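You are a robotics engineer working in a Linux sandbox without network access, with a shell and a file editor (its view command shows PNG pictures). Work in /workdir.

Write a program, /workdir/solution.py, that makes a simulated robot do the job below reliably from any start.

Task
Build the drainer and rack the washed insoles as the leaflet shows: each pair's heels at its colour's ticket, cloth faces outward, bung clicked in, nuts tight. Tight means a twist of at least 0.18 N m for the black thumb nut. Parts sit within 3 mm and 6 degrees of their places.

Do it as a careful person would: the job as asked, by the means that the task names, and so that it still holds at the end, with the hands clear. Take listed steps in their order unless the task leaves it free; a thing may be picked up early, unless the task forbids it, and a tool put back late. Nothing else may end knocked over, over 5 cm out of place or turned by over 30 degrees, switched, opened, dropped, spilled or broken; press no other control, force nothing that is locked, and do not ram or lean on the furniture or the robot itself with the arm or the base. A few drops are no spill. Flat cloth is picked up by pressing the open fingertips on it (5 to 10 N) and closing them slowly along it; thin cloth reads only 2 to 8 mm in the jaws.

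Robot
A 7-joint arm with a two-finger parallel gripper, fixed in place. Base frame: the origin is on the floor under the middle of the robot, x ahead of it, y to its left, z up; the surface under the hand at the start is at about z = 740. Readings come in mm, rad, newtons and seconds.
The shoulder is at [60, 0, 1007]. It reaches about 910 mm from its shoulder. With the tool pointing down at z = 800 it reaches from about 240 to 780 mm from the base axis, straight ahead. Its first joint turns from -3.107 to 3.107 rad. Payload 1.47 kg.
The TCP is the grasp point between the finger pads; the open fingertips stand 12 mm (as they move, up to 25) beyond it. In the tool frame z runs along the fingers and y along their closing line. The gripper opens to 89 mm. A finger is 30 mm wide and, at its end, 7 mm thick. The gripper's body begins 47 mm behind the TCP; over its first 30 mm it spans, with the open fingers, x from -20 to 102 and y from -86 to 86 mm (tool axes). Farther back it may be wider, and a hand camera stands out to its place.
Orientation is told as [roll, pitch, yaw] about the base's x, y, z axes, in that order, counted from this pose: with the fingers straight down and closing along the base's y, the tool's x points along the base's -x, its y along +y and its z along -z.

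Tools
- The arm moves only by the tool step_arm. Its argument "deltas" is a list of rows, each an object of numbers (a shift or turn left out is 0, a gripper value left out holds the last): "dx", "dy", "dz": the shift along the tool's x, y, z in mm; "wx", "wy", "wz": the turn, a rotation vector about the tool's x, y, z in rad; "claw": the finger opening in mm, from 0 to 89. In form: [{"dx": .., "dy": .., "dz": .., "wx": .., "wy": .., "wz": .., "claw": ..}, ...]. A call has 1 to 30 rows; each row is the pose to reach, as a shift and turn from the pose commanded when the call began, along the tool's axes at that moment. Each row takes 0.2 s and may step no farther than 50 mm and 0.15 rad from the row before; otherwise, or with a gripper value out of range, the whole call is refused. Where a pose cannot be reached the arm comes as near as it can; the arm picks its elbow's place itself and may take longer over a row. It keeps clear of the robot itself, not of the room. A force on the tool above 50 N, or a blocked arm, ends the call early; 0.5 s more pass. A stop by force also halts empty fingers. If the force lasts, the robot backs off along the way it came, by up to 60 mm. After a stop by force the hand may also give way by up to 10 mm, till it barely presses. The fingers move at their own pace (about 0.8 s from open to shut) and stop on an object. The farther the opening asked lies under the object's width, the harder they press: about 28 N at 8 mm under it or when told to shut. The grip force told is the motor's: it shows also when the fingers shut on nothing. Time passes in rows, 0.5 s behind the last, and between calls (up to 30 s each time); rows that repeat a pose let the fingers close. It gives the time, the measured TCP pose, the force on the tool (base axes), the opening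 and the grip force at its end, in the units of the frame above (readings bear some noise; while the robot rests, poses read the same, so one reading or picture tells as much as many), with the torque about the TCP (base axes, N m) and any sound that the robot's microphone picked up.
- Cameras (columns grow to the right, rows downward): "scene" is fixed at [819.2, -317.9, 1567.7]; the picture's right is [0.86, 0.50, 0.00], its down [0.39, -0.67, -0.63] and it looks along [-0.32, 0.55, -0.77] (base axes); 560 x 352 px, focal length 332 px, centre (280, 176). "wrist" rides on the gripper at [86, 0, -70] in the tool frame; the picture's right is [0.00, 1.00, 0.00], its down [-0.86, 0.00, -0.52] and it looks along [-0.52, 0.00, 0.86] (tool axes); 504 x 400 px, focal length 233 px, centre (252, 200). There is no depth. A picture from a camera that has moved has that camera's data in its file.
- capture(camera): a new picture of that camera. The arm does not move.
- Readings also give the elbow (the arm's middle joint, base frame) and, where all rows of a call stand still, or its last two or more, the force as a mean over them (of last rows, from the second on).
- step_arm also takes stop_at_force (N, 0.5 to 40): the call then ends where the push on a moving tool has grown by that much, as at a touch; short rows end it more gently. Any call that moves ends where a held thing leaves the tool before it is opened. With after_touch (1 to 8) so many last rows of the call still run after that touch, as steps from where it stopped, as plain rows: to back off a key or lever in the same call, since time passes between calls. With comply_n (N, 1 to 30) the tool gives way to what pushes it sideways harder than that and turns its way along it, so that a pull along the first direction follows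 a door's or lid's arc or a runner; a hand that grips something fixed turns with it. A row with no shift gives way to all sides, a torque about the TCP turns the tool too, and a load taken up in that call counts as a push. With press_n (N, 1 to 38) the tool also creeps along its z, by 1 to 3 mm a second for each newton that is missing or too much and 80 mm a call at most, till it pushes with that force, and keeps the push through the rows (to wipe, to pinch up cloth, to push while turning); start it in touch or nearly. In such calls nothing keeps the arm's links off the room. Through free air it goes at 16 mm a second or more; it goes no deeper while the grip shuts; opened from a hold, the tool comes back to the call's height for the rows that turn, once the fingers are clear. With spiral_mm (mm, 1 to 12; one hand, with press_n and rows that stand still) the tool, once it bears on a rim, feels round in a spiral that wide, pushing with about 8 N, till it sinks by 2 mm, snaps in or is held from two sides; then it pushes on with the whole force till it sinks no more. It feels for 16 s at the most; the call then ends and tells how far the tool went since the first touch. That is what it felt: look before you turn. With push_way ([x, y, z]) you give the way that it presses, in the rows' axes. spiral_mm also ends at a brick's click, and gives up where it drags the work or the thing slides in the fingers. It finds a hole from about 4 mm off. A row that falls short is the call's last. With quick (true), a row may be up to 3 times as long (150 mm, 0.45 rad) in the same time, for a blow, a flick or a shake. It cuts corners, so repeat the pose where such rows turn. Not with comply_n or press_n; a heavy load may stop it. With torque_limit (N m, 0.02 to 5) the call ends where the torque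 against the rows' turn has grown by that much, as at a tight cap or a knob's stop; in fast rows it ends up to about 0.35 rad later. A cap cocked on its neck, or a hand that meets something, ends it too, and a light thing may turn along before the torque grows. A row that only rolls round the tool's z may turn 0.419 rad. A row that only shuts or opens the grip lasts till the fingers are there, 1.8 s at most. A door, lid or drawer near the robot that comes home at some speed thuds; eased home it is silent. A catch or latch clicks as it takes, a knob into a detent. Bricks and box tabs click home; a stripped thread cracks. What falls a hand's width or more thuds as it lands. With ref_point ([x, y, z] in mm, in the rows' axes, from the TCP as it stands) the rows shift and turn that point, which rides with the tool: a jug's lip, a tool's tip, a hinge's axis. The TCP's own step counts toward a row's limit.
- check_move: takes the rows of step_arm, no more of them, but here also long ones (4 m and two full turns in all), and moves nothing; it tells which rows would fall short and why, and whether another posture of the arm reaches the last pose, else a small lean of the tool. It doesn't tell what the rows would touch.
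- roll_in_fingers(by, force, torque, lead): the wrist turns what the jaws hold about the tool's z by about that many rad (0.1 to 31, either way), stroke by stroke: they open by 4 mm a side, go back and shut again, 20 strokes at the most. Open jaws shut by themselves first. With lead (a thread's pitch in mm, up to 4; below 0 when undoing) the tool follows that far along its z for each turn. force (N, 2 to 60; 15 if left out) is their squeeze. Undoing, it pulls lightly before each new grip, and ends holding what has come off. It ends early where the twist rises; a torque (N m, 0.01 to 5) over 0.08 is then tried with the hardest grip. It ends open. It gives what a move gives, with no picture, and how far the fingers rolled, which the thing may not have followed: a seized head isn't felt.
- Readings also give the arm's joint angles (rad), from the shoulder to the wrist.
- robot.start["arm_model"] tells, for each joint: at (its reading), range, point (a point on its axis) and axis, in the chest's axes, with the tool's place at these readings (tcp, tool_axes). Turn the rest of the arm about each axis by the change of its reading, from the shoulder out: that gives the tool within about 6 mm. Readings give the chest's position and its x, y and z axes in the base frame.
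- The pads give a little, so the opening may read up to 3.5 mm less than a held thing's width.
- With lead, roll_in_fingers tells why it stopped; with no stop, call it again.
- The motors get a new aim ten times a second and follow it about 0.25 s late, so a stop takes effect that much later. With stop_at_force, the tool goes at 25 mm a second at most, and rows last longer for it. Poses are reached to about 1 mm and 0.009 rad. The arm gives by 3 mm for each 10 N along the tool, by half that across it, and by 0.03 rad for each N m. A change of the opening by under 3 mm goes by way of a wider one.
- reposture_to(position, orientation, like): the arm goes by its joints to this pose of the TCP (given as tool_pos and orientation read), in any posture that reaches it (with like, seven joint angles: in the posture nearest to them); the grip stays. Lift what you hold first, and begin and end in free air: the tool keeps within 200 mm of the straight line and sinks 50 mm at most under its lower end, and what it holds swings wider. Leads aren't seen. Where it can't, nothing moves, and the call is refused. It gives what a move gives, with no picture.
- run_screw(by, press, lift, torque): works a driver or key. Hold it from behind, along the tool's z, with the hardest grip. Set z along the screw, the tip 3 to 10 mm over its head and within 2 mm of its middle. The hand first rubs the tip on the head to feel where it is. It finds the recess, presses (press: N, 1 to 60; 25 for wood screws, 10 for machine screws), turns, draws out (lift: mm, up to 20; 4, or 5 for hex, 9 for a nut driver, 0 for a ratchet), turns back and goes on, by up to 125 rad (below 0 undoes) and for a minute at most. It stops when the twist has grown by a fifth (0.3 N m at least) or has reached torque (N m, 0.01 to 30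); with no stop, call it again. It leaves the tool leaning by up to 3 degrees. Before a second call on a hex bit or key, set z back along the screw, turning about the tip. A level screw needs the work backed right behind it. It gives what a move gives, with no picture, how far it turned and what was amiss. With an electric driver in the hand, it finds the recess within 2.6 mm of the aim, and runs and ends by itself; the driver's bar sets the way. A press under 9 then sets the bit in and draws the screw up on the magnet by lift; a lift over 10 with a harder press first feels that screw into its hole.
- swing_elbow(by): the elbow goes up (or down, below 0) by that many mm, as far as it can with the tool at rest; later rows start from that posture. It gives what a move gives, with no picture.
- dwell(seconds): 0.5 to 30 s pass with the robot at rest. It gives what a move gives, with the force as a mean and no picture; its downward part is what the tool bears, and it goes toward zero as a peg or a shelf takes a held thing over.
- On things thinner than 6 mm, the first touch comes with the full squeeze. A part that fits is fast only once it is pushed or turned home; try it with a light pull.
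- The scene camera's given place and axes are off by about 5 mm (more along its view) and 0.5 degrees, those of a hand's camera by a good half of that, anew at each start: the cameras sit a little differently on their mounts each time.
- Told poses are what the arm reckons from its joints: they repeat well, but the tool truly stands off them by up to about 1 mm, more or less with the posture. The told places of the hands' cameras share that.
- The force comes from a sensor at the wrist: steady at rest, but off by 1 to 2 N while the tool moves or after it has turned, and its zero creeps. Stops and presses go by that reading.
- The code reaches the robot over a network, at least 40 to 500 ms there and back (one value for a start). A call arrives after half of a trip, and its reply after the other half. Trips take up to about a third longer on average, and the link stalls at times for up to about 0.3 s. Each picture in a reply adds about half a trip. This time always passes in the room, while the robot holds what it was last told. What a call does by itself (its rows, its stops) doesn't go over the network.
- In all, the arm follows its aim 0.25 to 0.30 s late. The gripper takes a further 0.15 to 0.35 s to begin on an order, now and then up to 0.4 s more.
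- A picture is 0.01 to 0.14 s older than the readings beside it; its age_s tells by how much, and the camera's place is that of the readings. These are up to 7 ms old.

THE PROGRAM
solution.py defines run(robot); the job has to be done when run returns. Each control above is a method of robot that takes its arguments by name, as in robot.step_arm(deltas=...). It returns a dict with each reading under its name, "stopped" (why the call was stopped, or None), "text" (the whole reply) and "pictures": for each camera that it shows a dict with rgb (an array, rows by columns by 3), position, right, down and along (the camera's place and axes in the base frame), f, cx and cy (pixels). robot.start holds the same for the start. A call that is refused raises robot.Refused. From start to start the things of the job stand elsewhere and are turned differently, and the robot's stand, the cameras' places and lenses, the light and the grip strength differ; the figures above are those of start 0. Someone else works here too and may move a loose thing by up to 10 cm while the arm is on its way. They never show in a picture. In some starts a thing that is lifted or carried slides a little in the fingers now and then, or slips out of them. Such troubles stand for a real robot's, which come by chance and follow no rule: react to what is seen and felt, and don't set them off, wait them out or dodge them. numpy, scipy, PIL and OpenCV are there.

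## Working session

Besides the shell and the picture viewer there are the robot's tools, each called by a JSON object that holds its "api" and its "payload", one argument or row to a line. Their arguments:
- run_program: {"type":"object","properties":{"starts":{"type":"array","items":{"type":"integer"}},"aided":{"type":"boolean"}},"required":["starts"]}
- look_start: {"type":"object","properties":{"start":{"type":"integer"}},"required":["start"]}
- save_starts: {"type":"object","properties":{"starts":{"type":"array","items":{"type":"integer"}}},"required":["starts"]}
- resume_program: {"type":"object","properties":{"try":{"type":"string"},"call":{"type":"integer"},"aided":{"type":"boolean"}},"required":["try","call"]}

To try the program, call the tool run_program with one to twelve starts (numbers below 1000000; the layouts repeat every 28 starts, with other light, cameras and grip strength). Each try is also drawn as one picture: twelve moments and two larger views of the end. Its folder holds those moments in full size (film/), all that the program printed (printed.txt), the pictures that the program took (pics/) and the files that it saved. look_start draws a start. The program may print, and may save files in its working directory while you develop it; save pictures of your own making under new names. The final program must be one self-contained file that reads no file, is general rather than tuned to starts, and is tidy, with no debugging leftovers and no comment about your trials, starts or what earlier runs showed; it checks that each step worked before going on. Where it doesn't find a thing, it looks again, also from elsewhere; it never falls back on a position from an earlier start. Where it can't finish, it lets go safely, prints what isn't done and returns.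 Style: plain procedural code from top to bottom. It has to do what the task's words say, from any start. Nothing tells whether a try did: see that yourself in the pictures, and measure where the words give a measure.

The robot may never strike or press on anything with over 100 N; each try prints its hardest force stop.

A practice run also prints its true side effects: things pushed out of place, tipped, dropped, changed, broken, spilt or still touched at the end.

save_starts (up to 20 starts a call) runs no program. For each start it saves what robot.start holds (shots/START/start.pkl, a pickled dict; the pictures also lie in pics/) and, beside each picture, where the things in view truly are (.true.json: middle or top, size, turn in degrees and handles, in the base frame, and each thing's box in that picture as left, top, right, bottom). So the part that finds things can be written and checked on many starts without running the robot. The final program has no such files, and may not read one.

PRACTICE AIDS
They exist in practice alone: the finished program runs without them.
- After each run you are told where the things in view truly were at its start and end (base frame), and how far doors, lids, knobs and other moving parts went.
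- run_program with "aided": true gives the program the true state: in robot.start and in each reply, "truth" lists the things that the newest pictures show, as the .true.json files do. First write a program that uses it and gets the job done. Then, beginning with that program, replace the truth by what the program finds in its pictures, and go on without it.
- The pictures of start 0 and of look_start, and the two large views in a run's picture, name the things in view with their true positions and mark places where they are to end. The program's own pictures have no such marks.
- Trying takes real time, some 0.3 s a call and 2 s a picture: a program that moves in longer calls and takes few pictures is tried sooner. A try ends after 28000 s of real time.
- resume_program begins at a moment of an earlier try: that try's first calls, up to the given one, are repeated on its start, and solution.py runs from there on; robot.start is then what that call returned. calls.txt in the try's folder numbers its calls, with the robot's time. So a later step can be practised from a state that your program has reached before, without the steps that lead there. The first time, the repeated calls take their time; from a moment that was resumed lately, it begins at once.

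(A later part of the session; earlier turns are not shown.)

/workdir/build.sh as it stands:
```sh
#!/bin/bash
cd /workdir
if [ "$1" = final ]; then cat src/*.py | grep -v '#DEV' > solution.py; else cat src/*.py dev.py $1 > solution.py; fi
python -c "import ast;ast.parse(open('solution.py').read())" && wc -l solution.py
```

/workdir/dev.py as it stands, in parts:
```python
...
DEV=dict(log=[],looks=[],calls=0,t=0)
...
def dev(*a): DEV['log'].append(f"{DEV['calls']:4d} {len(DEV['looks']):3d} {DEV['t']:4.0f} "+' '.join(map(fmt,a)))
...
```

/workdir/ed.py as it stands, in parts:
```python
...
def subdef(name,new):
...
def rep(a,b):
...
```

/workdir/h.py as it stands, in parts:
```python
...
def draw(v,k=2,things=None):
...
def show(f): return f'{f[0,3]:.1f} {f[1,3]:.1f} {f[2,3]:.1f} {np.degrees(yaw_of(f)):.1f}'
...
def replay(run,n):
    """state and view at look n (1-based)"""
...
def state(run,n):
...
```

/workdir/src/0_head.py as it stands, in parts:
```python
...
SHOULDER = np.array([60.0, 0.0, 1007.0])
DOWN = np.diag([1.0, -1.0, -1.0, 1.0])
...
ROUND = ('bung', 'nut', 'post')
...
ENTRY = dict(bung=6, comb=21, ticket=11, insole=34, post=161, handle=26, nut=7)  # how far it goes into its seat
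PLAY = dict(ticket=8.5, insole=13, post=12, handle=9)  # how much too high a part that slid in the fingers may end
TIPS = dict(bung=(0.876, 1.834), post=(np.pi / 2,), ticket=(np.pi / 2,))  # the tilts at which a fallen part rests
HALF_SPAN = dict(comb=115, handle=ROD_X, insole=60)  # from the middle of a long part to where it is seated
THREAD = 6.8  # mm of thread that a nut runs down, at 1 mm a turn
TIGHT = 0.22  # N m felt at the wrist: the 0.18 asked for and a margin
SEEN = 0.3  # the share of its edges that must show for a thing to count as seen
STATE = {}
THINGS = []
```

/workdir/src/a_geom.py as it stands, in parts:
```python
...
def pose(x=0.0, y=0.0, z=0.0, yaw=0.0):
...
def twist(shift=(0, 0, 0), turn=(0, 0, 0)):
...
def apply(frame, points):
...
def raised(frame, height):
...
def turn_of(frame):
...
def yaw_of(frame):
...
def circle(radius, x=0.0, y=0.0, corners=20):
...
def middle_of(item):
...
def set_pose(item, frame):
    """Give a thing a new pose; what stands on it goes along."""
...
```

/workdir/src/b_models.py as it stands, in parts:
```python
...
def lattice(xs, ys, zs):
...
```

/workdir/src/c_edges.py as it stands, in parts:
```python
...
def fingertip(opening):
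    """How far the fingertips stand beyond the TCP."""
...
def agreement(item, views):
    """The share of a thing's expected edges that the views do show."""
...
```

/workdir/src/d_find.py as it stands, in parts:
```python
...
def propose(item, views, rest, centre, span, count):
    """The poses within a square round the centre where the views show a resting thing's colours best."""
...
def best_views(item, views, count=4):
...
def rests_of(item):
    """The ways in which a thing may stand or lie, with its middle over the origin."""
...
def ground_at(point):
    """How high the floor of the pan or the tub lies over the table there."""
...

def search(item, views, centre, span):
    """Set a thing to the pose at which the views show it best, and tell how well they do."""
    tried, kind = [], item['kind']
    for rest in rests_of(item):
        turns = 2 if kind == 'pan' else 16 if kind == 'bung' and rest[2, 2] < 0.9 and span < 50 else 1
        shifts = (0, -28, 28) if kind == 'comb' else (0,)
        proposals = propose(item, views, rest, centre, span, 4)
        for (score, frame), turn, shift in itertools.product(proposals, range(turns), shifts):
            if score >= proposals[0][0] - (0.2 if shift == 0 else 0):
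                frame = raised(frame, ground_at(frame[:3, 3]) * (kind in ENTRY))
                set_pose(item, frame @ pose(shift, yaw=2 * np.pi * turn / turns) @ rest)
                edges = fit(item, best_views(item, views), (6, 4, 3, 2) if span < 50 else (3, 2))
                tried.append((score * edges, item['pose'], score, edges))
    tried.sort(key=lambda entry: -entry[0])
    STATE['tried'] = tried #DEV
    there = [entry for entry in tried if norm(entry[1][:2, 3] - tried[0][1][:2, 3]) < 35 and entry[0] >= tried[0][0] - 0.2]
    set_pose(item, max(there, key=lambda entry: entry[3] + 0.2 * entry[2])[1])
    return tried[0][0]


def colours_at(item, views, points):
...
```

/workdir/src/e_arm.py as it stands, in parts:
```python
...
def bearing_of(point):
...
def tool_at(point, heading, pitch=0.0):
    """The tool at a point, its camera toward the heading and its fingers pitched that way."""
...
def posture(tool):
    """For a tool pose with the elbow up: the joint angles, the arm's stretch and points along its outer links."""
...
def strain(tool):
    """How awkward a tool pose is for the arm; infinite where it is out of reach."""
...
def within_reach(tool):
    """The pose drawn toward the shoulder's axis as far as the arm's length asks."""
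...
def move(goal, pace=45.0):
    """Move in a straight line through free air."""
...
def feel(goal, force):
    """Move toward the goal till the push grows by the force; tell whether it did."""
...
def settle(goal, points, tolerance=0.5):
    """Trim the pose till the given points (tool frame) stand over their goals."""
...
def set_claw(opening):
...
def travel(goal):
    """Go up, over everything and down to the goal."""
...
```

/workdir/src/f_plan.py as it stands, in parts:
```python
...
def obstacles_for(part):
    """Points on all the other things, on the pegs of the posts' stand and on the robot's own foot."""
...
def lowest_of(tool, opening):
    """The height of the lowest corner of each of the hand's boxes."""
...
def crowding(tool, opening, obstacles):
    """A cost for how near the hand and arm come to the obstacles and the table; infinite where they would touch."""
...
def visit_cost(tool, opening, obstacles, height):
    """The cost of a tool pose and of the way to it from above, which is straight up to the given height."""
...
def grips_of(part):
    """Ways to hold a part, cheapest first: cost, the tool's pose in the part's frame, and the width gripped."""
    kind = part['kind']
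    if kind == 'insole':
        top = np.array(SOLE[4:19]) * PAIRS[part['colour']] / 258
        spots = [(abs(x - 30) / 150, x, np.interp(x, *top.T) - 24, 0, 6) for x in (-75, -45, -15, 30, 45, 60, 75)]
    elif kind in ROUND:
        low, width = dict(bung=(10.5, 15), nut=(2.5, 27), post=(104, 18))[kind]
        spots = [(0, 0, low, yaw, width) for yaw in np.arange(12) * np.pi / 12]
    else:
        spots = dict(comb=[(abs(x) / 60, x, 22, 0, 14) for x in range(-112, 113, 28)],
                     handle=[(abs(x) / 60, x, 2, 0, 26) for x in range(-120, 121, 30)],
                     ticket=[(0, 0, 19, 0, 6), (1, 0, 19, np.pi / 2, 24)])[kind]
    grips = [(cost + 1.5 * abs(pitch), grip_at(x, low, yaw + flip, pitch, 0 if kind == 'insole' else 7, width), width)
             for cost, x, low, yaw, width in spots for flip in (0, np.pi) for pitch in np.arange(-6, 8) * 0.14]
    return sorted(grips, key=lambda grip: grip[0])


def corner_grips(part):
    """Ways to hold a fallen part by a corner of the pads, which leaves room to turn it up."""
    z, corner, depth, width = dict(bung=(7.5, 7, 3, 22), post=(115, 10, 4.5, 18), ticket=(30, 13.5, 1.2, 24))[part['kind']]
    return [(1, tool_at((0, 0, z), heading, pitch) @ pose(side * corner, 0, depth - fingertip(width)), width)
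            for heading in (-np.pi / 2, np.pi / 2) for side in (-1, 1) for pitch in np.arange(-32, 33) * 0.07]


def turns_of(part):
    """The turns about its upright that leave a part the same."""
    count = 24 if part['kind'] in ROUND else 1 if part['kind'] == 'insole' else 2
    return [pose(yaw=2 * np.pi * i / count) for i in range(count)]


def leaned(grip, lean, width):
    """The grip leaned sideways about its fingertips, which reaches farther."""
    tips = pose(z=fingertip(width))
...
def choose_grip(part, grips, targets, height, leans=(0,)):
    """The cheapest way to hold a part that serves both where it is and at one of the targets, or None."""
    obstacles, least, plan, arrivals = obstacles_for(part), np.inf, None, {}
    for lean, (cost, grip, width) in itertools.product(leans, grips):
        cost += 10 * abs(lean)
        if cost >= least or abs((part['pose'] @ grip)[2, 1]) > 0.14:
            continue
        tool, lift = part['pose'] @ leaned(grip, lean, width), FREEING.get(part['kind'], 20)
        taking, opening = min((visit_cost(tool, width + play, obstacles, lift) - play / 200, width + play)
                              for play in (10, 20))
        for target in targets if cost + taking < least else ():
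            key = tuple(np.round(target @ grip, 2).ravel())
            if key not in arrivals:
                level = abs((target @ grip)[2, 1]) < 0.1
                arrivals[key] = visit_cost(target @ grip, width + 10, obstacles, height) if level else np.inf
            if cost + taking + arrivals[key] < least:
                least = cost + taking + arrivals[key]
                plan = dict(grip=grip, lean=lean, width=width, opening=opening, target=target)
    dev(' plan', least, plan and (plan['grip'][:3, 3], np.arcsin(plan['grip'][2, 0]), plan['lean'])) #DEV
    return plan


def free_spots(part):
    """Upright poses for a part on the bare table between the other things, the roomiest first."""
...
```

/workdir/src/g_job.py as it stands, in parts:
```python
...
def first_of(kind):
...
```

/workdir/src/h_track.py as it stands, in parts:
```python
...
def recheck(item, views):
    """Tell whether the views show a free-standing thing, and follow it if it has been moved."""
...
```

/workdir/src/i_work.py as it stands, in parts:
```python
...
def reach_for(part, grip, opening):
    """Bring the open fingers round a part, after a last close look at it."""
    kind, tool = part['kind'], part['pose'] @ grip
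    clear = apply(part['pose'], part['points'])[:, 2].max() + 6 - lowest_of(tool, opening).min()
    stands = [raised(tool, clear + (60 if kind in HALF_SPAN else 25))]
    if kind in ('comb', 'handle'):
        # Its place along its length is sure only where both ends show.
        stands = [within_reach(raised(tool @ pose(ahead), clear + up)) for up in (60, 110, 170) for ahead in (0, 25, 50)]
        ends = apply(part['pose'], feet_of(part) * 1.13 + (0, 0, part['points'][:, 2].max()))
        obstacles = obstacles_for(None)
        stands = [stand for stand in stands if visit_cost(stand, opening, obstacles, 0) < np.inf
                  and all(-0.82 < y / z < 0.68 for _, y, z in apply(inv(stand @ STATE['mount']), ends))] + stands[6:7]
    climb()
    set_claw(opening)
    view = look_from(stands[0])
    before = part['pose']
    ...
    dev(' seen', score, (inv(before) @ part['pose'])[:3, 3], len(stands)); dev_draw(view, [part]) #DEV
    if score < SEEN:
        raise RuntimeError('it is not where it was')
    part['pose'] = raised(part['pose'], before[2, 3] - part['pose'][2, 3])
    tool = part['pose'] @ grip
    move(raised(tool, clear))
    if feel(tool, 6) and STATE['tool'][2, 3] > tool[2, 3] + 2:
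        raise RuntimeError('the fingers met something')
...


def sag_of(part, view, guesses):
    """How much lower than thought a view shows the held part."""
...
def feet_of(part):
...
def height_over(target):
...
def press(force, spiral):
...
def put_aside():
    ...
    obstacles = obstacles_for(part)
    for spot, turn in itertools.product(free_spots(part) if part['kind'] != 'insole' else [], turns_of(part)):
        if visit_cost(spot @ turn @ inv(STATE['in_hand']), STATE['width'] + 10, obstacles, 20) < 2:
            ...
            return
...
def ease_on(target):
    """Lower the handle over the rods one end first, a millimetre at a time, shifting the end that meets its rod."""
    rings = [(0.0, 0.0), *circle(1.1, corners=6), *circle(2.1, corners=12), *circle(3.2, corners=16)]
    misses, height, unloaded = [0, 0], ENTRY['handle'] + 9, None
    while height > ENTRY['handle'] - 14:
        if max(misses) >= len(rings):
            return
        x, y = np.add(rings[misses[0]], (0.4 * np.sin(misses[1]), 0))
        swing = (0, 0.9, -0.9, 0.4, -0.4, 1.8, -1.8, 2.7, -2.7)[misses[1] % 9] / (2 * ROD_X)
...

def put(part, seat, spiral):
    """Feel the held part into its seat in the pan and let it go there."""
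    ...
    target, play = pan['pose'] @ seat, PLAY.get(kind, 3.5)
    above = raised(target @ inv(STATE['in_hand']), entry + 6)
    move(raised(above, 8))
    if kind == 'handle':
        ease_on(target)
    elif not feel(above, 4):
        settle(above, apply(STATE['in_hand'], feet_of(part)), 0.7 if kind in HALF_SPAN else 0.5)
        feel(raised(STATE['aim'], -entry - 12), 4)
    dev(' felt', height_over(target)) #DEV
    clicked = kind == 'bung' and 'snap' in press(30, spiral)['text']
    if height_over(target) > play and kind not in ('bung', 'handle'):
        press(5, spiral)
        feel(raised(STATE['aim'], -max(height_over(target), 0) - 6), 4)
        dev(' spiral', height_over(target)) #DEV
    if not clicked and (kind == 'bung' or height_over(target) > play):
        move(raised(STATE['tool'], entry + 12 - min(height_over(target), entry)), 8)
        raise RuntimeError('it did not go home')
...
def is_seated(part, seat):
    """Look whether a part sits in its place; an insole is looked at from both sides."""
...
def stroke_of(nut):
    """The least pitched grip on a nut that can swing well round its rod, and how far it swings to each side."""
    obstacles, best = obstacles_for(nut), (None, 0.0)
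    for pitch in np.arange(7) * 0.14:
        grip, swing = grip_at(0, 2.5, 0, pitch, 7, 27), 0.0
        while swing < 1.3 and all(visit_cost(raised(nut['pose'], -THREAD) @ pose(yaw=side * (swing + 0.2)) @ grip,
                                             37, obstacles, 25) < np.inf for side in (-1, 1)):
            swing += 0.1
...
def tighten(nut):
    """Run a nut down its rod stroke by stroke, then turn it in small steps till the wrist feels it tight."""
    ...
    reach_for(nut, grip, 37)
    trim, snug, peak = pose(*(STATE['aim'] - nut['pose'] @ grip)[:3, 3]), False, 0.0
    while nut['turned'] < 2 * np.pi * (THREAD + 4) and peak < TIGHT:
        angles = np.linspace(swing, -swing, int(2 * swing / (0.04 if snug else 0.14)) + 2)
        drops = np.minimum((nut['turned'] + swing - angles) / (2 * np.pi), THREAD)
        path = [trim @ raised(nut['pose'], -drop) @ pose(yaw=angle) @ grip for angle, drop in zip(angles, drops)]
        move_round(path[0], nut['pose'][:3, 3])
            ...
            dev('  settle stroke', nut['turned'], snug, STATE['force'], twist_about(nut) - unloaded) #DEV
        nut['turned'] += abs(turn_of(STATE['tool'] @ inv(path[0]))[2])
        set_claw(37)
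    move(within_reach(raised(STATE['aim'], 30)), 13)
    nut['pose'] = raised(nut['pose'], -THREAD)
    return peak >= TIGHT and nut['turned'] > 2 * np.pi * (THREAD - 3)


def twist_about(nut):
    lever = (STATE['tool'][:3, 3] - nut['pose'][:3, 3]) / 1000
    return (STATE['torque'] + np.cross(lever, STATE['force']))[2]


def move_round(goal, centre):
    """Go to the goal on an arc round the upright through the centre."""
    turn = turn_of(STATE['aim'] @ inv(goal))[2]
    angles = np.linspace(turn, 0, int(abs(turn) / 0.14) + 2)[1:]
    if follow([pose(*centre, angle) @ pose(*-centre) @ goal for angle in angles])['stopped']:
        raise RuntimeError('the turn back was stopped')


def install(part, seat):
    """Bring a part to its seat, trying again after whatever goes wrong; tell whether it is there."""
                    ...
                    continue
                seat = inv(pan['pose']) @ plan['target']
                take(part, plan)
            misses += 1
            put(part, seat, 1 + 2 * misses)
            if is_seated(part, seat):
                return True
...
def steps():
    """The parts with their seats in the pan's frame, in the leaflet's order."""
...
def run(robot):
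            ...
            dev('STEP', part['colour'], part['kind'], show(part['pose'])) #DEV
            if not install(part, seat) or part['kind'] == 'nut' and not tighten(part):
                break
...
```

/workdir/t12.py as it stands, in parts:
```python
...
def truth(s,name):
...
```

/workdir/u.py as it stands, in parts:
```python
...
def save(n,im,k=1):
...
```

View /workdir/v/a.png

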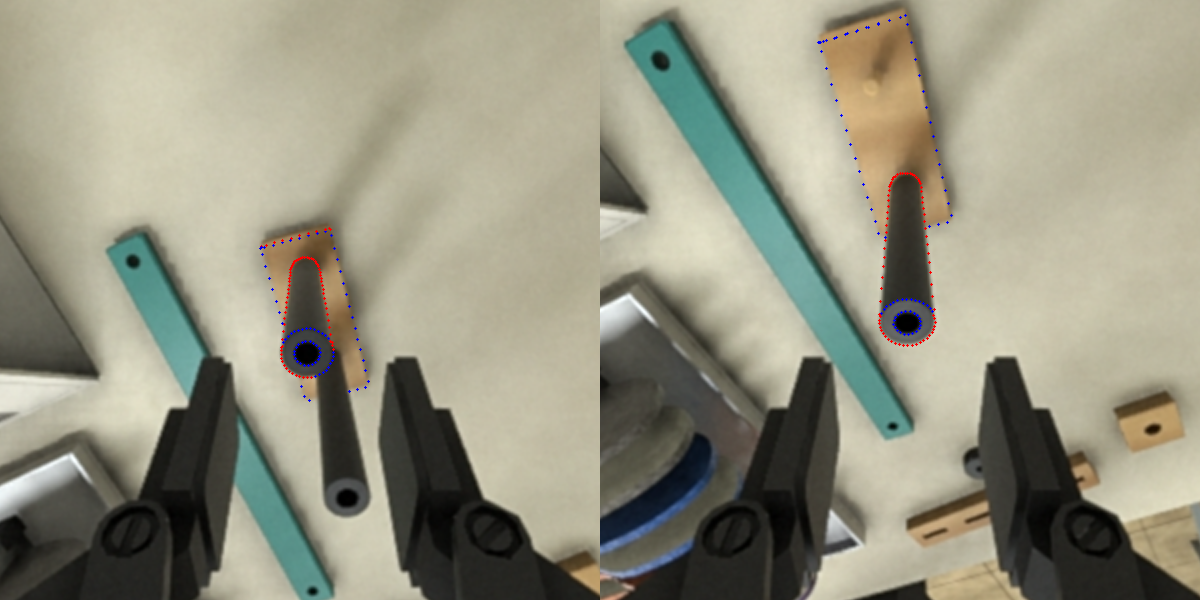

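```bash
cd /workdir && awk '$2>=108 && $2<=113' runs/016_start6/log.txt | cut -c1-190 | head -40; grep -h -A8 'STEP black post' runs/016_start*/log.txt | grep gripped | awk '{printf "%s ",$5}'; cat > t11.py <<'E'
from t12 import *
print(truth(7,'post'))
ims=[]
for n in (111,112):
    v=replay('016_start6',n);p=STATE['held'];print(show(STATE['tool']),STATE['tool'][:3,2],STATE['mount'][:3,3],STATE['table'])
    ims.append(draw(v,3,[p,first_of('pan')])[150:950,400:1100]);print(sag_of(p,v,[0]))
save('a',np.hstack(ims))
E
export OMP_NUM_THREADS=1; timeout 500 python t11.py | cut -c1-400
```

```text
 627 108  901  placed 0.80 [-0.1 -0.2]
 627 108  901 STEP black post 606.7 -371.9 750.1 167.43
 630 109  904  plan 0.24 ([ 0. 0. 129.5] 0.00 0)
 635 110  914  seen 0.76 [-2.61 0.28 -0. ] 1
 637 110  917   settle [-0.07 -0.25 0.36]
 638 110  919  gripped 17.20
 646 112  929  slide 0.04
 646 112  929  pan 0.80 483.9 -43.8 740.1 178.69
 648 112  931   settle [ 0.52 -0.14 0.09 0.52 -0.14 0.09]
 649 112  932   settle [-0.28 0.56 0.29 -0.28 0.56 0.29]
 650 112  933   settle [ 0.02 -0.83 -0.61 0.02 -0.83 -0.61]
 651 112  934   settle [-0.18 0.66 0.29 -0.18 0.66 0.29]
 653 112  936     > stopped in row 3: TOUCH | 
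 653 112  936  felt 161.31
 654 112  947     > None | the tool went since the first touch: [2.3, -0.7, -76.3]
 655 112  949     > stopped in row 9: TOUCH | 
 655 112  949  spiral 57.71
 656 112  953  TROUBLE it did not go home
 661 113  957  slide 0.19
 661 113  957  pan 0.77 483.7 -43.4 740.1 178.77
 663 113  959   settle [-0.24 0.2 0.29 -0.24 0.2 0.29]
 664 113  961     > stopped in row 4: TOUCH | 
 664 113  961  felt 161.31
 665 113  978     > None | the tool went since the first touch: [2.4, -0.2, -66.6]
 666 113  980     > stopped in row 6: TOUCH | 
 666 113  980  spiral 79.73
 667 113  983  TROUBLE it did not go home
 671 113  992     > stopped in row 6: TOUCH | 
17.30 17.30 17.10 17.10 17.20 17.20 17.30 18.00 17.20 17.20 17.20 17.20 [{'name': 'handle post', 'centre': [495.0, -353.0, 817.0], 'size': [18.0, 18.0, 135.0], 'yaw': -76.0, 'tilt': 0, 'foot_top_z': [750.0, 885.0], 'box': [320, 239, 332, 267]}, {'name': 'handle post', 'centre': [553.0, -338.0, 817.0], 'size': [18.0, 18.0, 135.0], 'yaw': -76.0, 'tilt': 0, 'foot_top_z': [750.0, 885.0], 'box': [337, 227, 352, 255]}]
609.4 -372.5 879.5 -27.5 [-0. -0. -1.] [ 86.81  -1.06 -68.04] 740.0579118256726
0.6804190724718637
346.2 -40.1 1068.8 -1.2 [-0. -0. -1.] [ 86.81  -1.06 -68.04] 740.0579118256726
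0.7235374896513349
```

View /workdir/v/a.png

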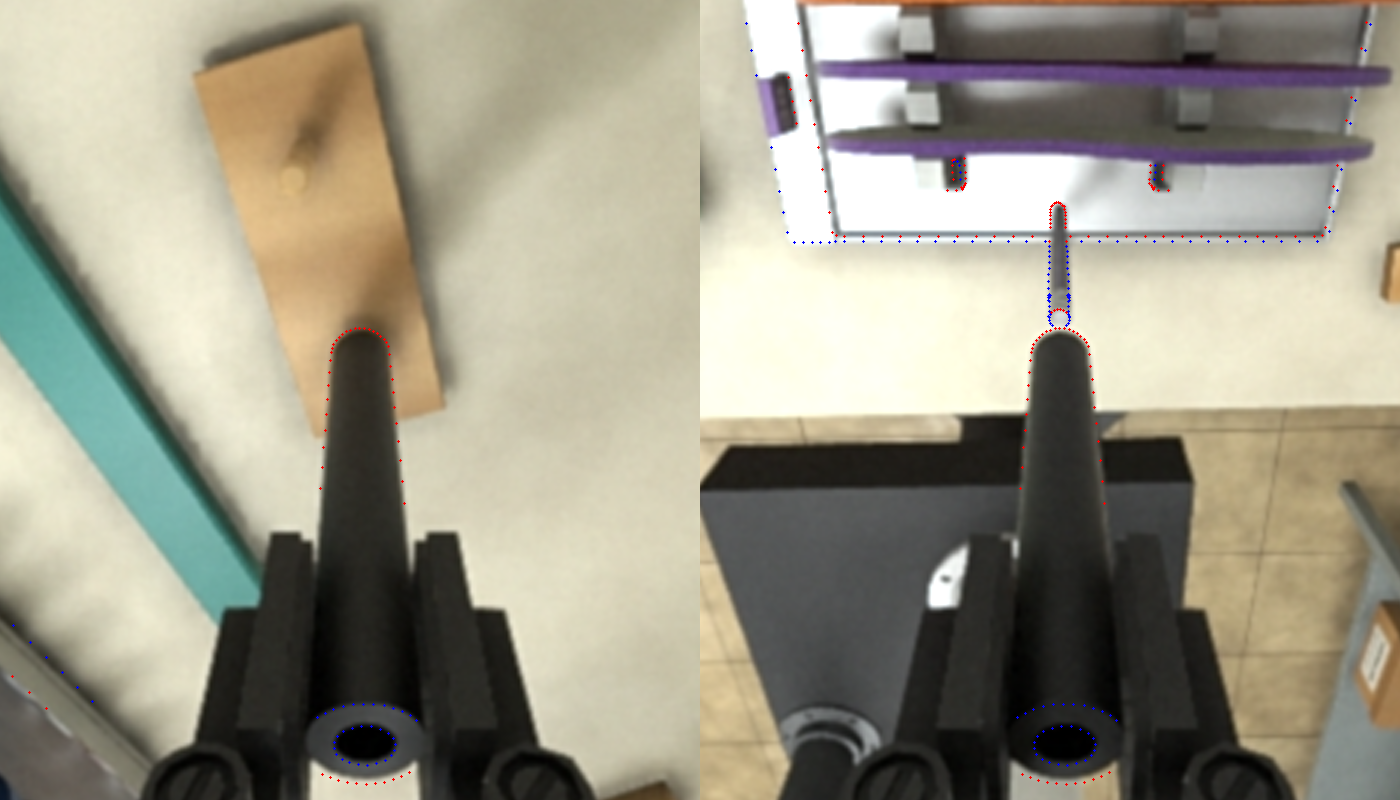

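```bash
cd /workdir && cp -r src src_016 && cat > e1.py <<'E'
from ed import *
# comb: count teeth
rep('''        shifts = (0, -28, 28) if kind == 'comb' else (0,)
        proposals = propose(item, views, rest, centre, span, 4)
        for (score, frame), turn, shift in itertools.product(proposals, range(turns), shifts):
            if score >= proposals[0][0] - (0.2 if shift == 0 else 0):
                frame = raised(frame, ground_at(frame[:3, 3]) * (kind in ENTRY))
                set_pose(item, frame @ pose(shift, yaw=2 * np.pi * turn / turns) @ rest)
''','''        proposals = propose(item, views, rest, centre, span, 4)
        for (score, frame), turn in itertools.product(proposals, range(turns)):
            if score >= proposals[0][0] - 0.2:
                frame = raised(frame, ground_at(frame[:3, 3]) * (kind in ENTRY))
                set_pose(item, frame @ pose(yaw=2 * np.pi * turn / turns) @ rest)
''')
rep("16 if kind == 'bung' and rest[2, 2] < 0.9 and span < 50","16 if kind == 'bung' and abs(rest[2, 2]) < 0.9 and span < 50")
rep('''    set_pose(item, max(there, key=lambda entry: entry[3] + 0.2 * entry[2])[1])
''','''    set_pose(item, max(there, key=lambda entry: entry[3] + 0.2 * entry[2])[1])
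    if kind == 'comb':
        count_teeth(item, best_views(item, views))
''')
rep('''def search(item, views, centre, span):''','''def count_teeth(comb, views):
    """Shift a comb by whole teeth to where the views show its ends."""
    frame, scores = comb['pose'], {}
    for teeth in range(-3, 4):
        comb['pose'] = frame @ pose(28 * teeth)
        scores[teeth] = agreement(comb, views) - 0.015 * abs(teeth)
    comb['pose'] = frame @ pose(28 * max(scores, key=scores.get))


def search(item, views, centre, span):''')
rep('''    if score < SEEN:
        raise RuntimeError('it is not where it was')
''','''    if score < SEEN:
        part['base'] = None
        raise RuntimeError('it is not where it was')
    if kind == 'comb':
        count_teeth(part, [view])
''')
# leaned insoles
subdef('turns_of','''
def turns_of(part):
    """The ways in which a part may be turned as it goes into its seat; an insole may only lean a little."""
    if part['kind'] == 'insole':
        return [twist((0, 14 * lean, 0), (lean, 0, 0)) for lean in (0, -0.035, 0.035)]
    count = 24 if part['kind'] in ROUND else 2
    return [pose(yaw=2 * np.pi * i / count) for i in range(count)]
''')
rep('''                level = abs((target @ grip)[2, 1]) < 0.1
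                arrivals[key] = visit_cost(target @ grip, width + 10, obstacles, height) if level else np.inf
''','''                slant = abs((target @ grip)[2, 1])
                arrivals[key] = 40 * slant + (visit_cost(target @ grip, width + 10, obstacles, height)
                                              if slant < 0.1 else np.inf)
''')
rep("bung=(0.876, 1.834)","bung=(0.876, 1.834, np.pi)")
rep("for pitch in np.arange(-32, 33) * 0.07]","for pitch in np.arange(-44, 45) * 0.07]")
rep("for x in range(-120, 121, 30)]","for x in range(-60, 61, 30)]")
subdef('fetch','''
def rake(handle):
    """Draw a handle that lies too far off for a grip nearer, with the fingertips behind it."""
    frame, obstacles = handle['pose'], obstacles_for(handle)
    frame = frame @ pose(yaw=np.pi / 2 * np.sign(frame[:3, 1] @ (frame[:3, 3] - SHOULDER)))
    tools = [frame @ tool_at((19 + 11 * np.tan(pitch), 0, 2), 0, pitch) @ pose(15, 0, -fingertip(60))
             for pitch in np.arange(0.3, 1.2, 0.05)]
    tools = [tool for tool in tools if visit_cost(tool, 60, obstacles, 20) < np.inf]
    room = -max([x for x, y, _ in apply(inv(frame), obstacles) if x < 0 and abs(y) < 160], default=-999) - 40
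    if not tools or room < 10:
        raise RuntimeError('it is out of reach')
    dev(' RAKE', room, tools[0][2, 2]) #DEV
    climb()
    set_claw(60)
    travel(raised(tools[0], 20))
    if not feel(tools[0], 4):
        feel(pose(*(-(min(room, 90) + 6) * frame[:3, 0])) @ tools[0], 6)
    move(raised(STATE['aim'], 20))


def fetch(part):
    """Bring a part that no grip can take straight to its seat to a free spot nearer by, as upright as can be."""
    kind, place = part['kind'], part['pose'][:3, 3]
    if part['pose'][2, 2] < -0.9:
        part['pose'] = pose(*place, bearing_of(place) + np.pi / 2) @ DOWN
    leans = [side * lean for lean in np.arange(6 if kind == 'comb' else 4) * 0.07 for side in (-1, 1)][1:]
    grips = grips_of(part) + (corner_grips(part) if part['pose'][2, 2] < 0.9 else [])
    yaws = (0, np.pi) if kind in HALF_SPAN else np.arange(8) * np.pi / 4
    spots = [spot @ pose(yaw=yaw) for spot in free_spots(part)[:40:7] for yaw in yaws]
    for rest in rests_of(part) if kind != 'insole' else []:
        plan = choose_grip(part, grips, [spot @ rest for spot in spots], 20, leans)
        if plan:
            dev(' FETCH', show(plan['target']), rest[2, 2]) #DEV
            take(part, plan)
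            set_down(part, plan['target'])
            return
    if kind != 'handle':
        raise RuntimeError('there is no way to grip it')
    rake(part)
''')
rep('''def put(part, seat, spiral):''','''def peck(part, target, play):
    """Lower the held part into its seat; where it meets the rim, lift it and try again a little to the side."""
    entry, heading = ENTRY[part['kind']], pose(yaw=yaw_of(STATE['aim']))
    for x, y in sorted(RINGS, key=lambda spot: np.hypot(spot[0], 1.4 * spot[1]))[:25]:
        above = pose(*apply(heading, (x, y, entry + 6))) @ target @ inv(STATE['in_hand'])
        if not feel(above, 4):
            settle(above, apply(STATE['in_hand'], feet_of(part)), 0.7 if part['kind'] in HALF_SPAN else 0.5)
            feel(raised(STATE['aim'], -entry - 12), 4)
        if play < height_over(target) < entry - 4:
            feel(raised(STATE['aim'], -height_over(target) - 6), 9)
        dev(' felt', height_over(target), x, y) #DEV
        if height_over(target) < play:
            return
        move(raised(STATE['aim'], max(entry + 6 - height_over(target), 5)), 8)


def put(part, seat, spiral):''')
rep('''    above = raised(target @ inv(STATE['in_hand']), entry + 6)
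    move(raised(above, 8))
    if kind == 'handle':
        ease_on(target)
    elif not feel(above, 4):
        settle(above, apply(STATE['in_hand'], feet_of(part)), 0.7 if kind in HALF_SPAN else 0.5)
        feel(raised(STATE['aim'], -entry - 12), 4)
    dev(' felt', height_over(target)) #DEV
    clicked = kind == 'bung' and 'snap' in press(30, spiral)['text']
    if height_over(target) > play and kind not in ('bung', 'handle'):
        press(5, spiral)
        feel(raised(STATE['aim'], -max(height_over(target), 0) - 6), 4)
        dev(' spiral', height_over(target)) #DEV
    if not clicked and (kind == 'bung' or height_over(target) > play):
''','''    move(raised(target @ inv(STATE['in_hand']), entry + 14))
    if kind == 'handle':
        ease_on(target)
    else:
        peck(part, target, play)
    dev(' home', height_over(target)) #DEV
    if height_over(target) > play or kind == 'bung' and 'snap' not in press(30, spiral)['text']:
''')
rep("PLAY = dict(ticket=8.5,","PLAY = dict(bung=10, ticket=8.5,")
rep('''    rings = [(0.0, 0.0), *circle(1.1, corners=6), *circle(2.1, corners=12), *circle(3.2, corners=16)]
''','')
rep("if max(misses) >= len(rings):","if max(misses) >= len(RINGS):")
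rep("np.add(rings[misses[0]]","np.add(RINGS[misses[0]]")
rep("THREAD = 6.8",'''RINGS = [(radius * np.cos(2 * np.pi * i / count), radius * np.sin(2 * np.pi * i / count))  # spots at which to feel
         for radius, count in ((0, 1), (1.1, 6), (2.1, 12), (3.2, 16)) for i in range(count)]
THREAD = 6.8''')
rep('''                seat = inv(pan['pose']) @ plan['target']
                take(part, plan)
            misses += 1
            put(part, seat, 1 + 2 * misses)
            if is_seated(part, seat):''','''                plan['seat'] = inv(pan['pose']) @ plan['target']
                take(part, plan)
            misses += 1
            put(part, plan['seat'], 1 + 2 * misses)
            if is_seated(part, plan['seat']):''')
E
python e1.py && cat > t11.py <<'E'
from h import *
state('016_start24',90)
pan=first_of('pan')
part=[t for t in THINGS if t['kind']=='insole' and t['base'] is not pan][0]
seat=[s for p,s in steps() if p is part][0]
pl=choose_grip(part,grips_of(part),[pan['pose']@seat@t for t in turns_of(part)],48);print(DEV['log'][-1],pl and inv(pan['pose']@seat)@pl['target'])
vs=[replay('016_start0',n) for n in (28,29,30)];state('016_start0',31);b=first_of('bung')
search(b,vs,middle_of(b),15);print(b['pose'][2,2],[(round(t[1][2,2],2),round(t[2],2),round(t[3],2)) for t in STATE['tried'][:4]])
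def take(p,plan): print('TAKE',DEV['log'][-2:])
def set_down(*a): pass
t=time.time();fetch(b);print(time.time()-t)
v=replay('016_start11',34);c=[t for t in THINGS if t['kind']=='comb' and t['base'] is None][0];recheck(c,[v]);print(show(c['pose']))
def climb(): print(DEV['log'][-1]);raise SystemError
for n in (111,114,116):
    state('016_start3',n);hd=first_of('handle');print(show(hd['pose']))
    if n==114: hd['pose']=pose(844.3,262.3,740.1,np.radians(131.25))
    try: fetch(hd)
    except (SystemError,RuntimeError) as e: print(repr(e))
E
export OMP_NUM_THREADS=1; timeout 500 python t11.py | cut -c1-400
```

```text
   0   0    0  plan 2.30 ([45. 0. 78.46] 0.00 0) [[ 1.    0.    0.    0.  ]
 [-0.    1.    0.03 -0.49]
 [-0.   -0.03  1.    0.  ]
 [ 0.    0.    0.    1.  ]]
-1.0 [(np.float64(-1.0), np.float32(0.8), np.float64(0.79)), (np.float64(1.0), np.float32(0.8), np.float64(0.62)), (np.float64(0.64), np.float32(0.63), np.float64(0.59)), (np.float64(0.64), np.float32(0.63), np.float64(0.58))]Traceback (most recent call last):
  File "/workdir/t11.py", line 11, in <module>
    t=time.time();fetch(b);print(time.time()-t)
                  ~~~~~^^^
  File "/workdir/src/i_work.py", line 142, in fetch
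    take(part, plan)
    ~~~~^^^^^^^^^^^^
  File "/workdir/src/i_work.py", line 48, in take
    reach_for(part, grip, plan['opening'])
    ~~~~~~~~~^^^^^^^^^^^^^^^^^^^^^^^^^^^^^
  File "/workdir/src/i_work.py", line 15, in reach_for
    climb()
    ~~~~~^^
  File "/workdir/src/e_arm.py", line 180, in climb
    if path and follow(path)['stopped']:
                ~~~~~~^^^^^^
  File "/workdir/src/e_arm.py", line 74, in follow
    reply = note(STATE['robot'].step_arm(deltas=rows, **options))
                 ~~~~~^^^^^^^^^
KeyError: 'robot'
```

```bash
cd /workdir && sed -i "1s/.*/exec(open('h.py').read())/" t11.py && export OMP_NUM_THREADS=1; timeout 500 python t11.py | cut -c1-300 | tail -n +6
```

```text
TAKE ['   0   0    0  plan 2.80 ([ -0. 14.09 -11.24] 0.34 0.00)', '   0   0    0  FETCH 651.3 -102.3 753.0 171.0 -0.26']
21.124115705490112
299.2 -457.7 740.2 92.6
770.1 275.8 740.1 136.8
TAKE ['   0   0    0  plan 1.90 ([ 7.42 -0. 31.27] 0.56 0.07)', '   0   0    0  FETCH 672.6 185.3 740.1 106.8 1.00']
853.1 325.7 740.1 137.2
RuntimeError('it is out of reach')
853.1 325.7 740.1 137.2
RuntimeError('it is out of reach')
```

```bash
cd /workdir && cat > t11.py <<'E'
exec(open('h.py').read())
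state('016_start3',116);hd=first_of('handle');print(show(first_of('leaflet')['pose']),show(first_of('pan')['pose']))
for P in (pose(844.3,262.3,740.1,np.radians(131.25)),hd['pose']):
    frame, obstacles = P, obstacles_for(hd)
    frame = frame @ pose(yaw=np.pi / 2 * np.sign(frame[:3, 1] @ (frame[:3, 3] - SHOULDER)))
    print(show(frame),np.degrees(bearing_of(P[:3,3])))
    for pitch in np.arange(0.5,1.3,0.1):
        t=frame @ tool_at((19 + 11 * np.tan(pitch), 0, 2), 0, pitch) @ pose(15, 0, -fingertip(60))
        print('%.1f'%pitch,posture(t)[1].round(),strain(t),crowding(t,60,obstacles),(lowest_of(t,60)-740).round()[::2])
E
python t11.py
```

```text
633.8 525.2 740.1 57.8 408.9 289.7 740.1 -43.9
844.3 262.3 740.1 41.3 18.49191157057162
0.5 679.0 inf 0.01294443181305951 [ 2. 23. 39. 51. 88.]
0.6 664.0 inf 0.12873938695320844 [ 2. 22. 36. 45. 89.]
0.7 651.0 inf 0.5021050624344587 [ 2. 20. 33. 39. 89.]
0.8 644.0 inf 0.439806285343657 [ 2. 19. 30. 33. 87.]
0.9 643.0 inf inf [ 2. 17. 26. 26. 85.]
1.0 651.0 inf inf [ 2. 15. 22. 19. 83.]
1.1 651.0 inf inf [ 2. 13. 18. 12. 79.]
1.2 650.0 inf inf [ 2. 11. 14.  5. 74.]
853.1 325.7 740.1 47.2 22.327528832598226
0.5 710.0 inf 0.5180772923945983 [ 2. 23. 39. 51. 88.]
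0.6 695.0 inf inf [ 2. 22. 36. 45. 89.]
0.7 683.0 inf inf [ 2. 20. 33. 39. 89.]
0.8 674.0 inf inf [ 2. 19. 30. 33. 87.]
0.9 667.0 inf inf [ 2. 17. 26. 26. 85.]
1.0 664.0 inf inf [ 2. 15. 22. 20. 83.]
1.1 665.0 inf inf [ 2. 13. 18. 12. 79.]
1.2 668.0 inf inf [ 2. 11. 14.  5. 74.]
```

```bash
cd /workdir && cat > e1.py <<'E'
from ed import *
subdef('rake','''
def rake(handle):
    """Draw a handle that lies too far off for a grip nearer, with the fingertips behind it."""
    frame, obstacles = handle['pose'], obstacles_for(handle)
    frame = frame @ pose(yaw=np.pi / 2 * np.sign(frame[:3, 1] @ (frame[:3, 3] - SHOULDER)))
    room = -max([x for x, y, _ in apply(inv(frame), obstacles) if x < 0 and abs(y) < 160], default=-999) - 40
    for along, heading, pitch in lattice(sorted(range(-120, 121, 20), key=abs), (0, -0.4, 0.4), np.arange(3, 10) / 10):
        behind = 19 + 11 * np.tan(pitch) + 14 * abs(heading)
        tool = frame @ tool_at((behind, along, 2), heading, pitch) @ pose(15, 0, -fingertip(10))
        if room > 10 and visit_cost(tool, 10, obstacles, 20) < np.inf:
            dev(' RAKE', room, along, heading, pitch) #DEV
            climb()
            set_claw(10)
            travel(raised(tool, 20))
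            if not feel(tool, 4):
                feel(pose(*(-(min(room, 80) + 6) * frame[:3, 0])) @ tool, 6)
            move(raised(STATE['aim'], 20))
            return
    raise RuntimeError('it is out of reach')
''')
E
python e1.py; cat > t11.py <<'E'
exec(open('h.py').read())
state('016_start3',116);hd=first_of('handle')
def climb(): print(DEV['log'][-1]);raise SystemError
for P in (pose(844.3,262.3,740.1,np.radians(131.25)),hd['pose'],pose(830,320,740.1,np.radians(115))):
    hd['pose']=P
    try: rake(hd)
    except (SystemError,RuntimeError) as e: print(repr(e))
E
python t11.py; awk '$2>=109 && $2<=111' runs/016_start3/log.txt | cut -c1-100; awk '$2>=26 && $2<=27' runs/016_start0/log.txt | cut -c1-100; sed -n '100,102p;618,622p' runs/016_start3/calls.txt | cut -c1-100
```

```text
   0   0    0  RAKE 105.61 0.00 0.00 0.90
SystemError()
RuntimeError('it is out of reach')
RuntimeError('it is out of reach')
 612 109  899  weak leaflet 0.41
 612 109  899  plan 2.03 ([10.84 -0. 30.89] 0.70 0)
 617 110  908  seen 0.66 [-0.25 -0.85 0.09] 1
 619 110  912   settle [-0.18 -0.2 -0.37]
 620 110  914  gripped 0.00
 621 110  915  TROUBLE the fingers did not get hold of it
 626 111  922  MOVED handle 0.01 (0.47 0.74) 770.1 275.8 740.1 136.83 844.3 262.3 740.1 131.25
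 626 111  922  weak leaflet 0.38
 626 111  922  plan inf None
 626 111  922  plan 6.51 ([127.42 -0. 31.27] 0.56 0.21)
 626 111  922  FETCH 672.6 185.3 740.1 -133.17 1.00
  93  26  130     > None | heard: thud
  93  26  130  TROUBLE it slipped out of the fingers
  97  27  135  MOVED bung 0.00 (0.67 0.90) 650.2 -135.6 740.1 172.40 664.7 -101.4 740.1 172.40
100 165.1 s capture
101 166.9 s reposture_to
102 168.0 s dwell
618 912.2 s step_arm
619 913.6 s step_arm
620 915.1 s step_arm
621 917.0 s step_arm
622 918.5 s step_arm
```

```bash
cd /workdir && cat > e1.py <<'E'
from ed import *
rep('''    trim, snug, peak = pose(*(STATE['aim'] - nut['pose'] @ grip)[:3, 3]), False, 0.0
    while nut['turned'] < 2 * np.pi * (THREAD + 4) and peak < TIGHT:
''','''    trim, snug, peak = pose(*(STATE['aim'] - nut['pose'] @ grip)[:3, 3]), False, 0.0
    top, last = raised(nut['pose'], min(nut['turned'] / (2 * np.pi), THREAD)), nut['turned'] + 2 * np.pi * (THREAD + 3)
    while peak < TIGHT:
''')
rep("path = [trim @ raised(nut['pose'], -drop)","path = [trim @ raised(top, -drop)")
rep('''        nut['turned'] += abs(turn_of(STATE['tool'] @ inv(path[0]))[2])
        set_claw(37)
    move(within_reach(raised(STATE['aim'], 30)), 13)
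    nut['pose'] = raised(nut['pose'], -THREAD)
    return peak >= TIGHT and nut['turned'] > 2 * np.pi * (THREAD - 3)
''','''        nut['turned'] += abs(turn_of(STATE['tool'] @ inv(path[0]))[2])
        nut['pose'] = raised(top, -min(nut['turned'] / (2 * np.pi), THREAD))
        set_claw(37)
        if nut['turned'] > last:
            raise RuntimeError('it turns without getting tight')
    move(within_reach(raised(STATE['aim'], 30)), 13)
    if nut['turned'] < 2 * np.pi * (THREAD - 3):
        raise RuntimeError('it jams before it is down')


def fasten(nut):
    """Tighten a nut, trying again after whatever goes wrong; tell whether it is tight."""
    for _ in range(3):
        try:
            tighten(nut)
            return True
        except RuntimeError as trouble:
            print(f'Trouble with tightening a nut: {trouble}.')
            dev(' TROUBLE', trouble) #DEV
    return False
''')
rep("and not tighten(part):","and not fasten(part):")
rep("visit_cost(raised(nut['pose'], -THREAD) @ pose(yaw=side * (swing + 0.2)) @ grip,\n                                             37, obstacles, 25) < np.inf for side in (-1, 1)):",
    "visit_cost(down @ pose(yaw=side * (swing + 0.2)) @ grip, 37, obstacles, 25) < np.inf\n                                  for side in (-1, 1)):")
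rep('''    obstacles, best = obstacles_for(nut), (None, 0.0)
''','''    obstacles, best = obstacles_for(nut), (None, 0.0)
    down = raised(nut['pose'], min(nut['turned'] / (2 * np.pi) - THREAD, 0))
''')
E
python e1.py; ./build.sh
```

```text
1519 solution.py
```

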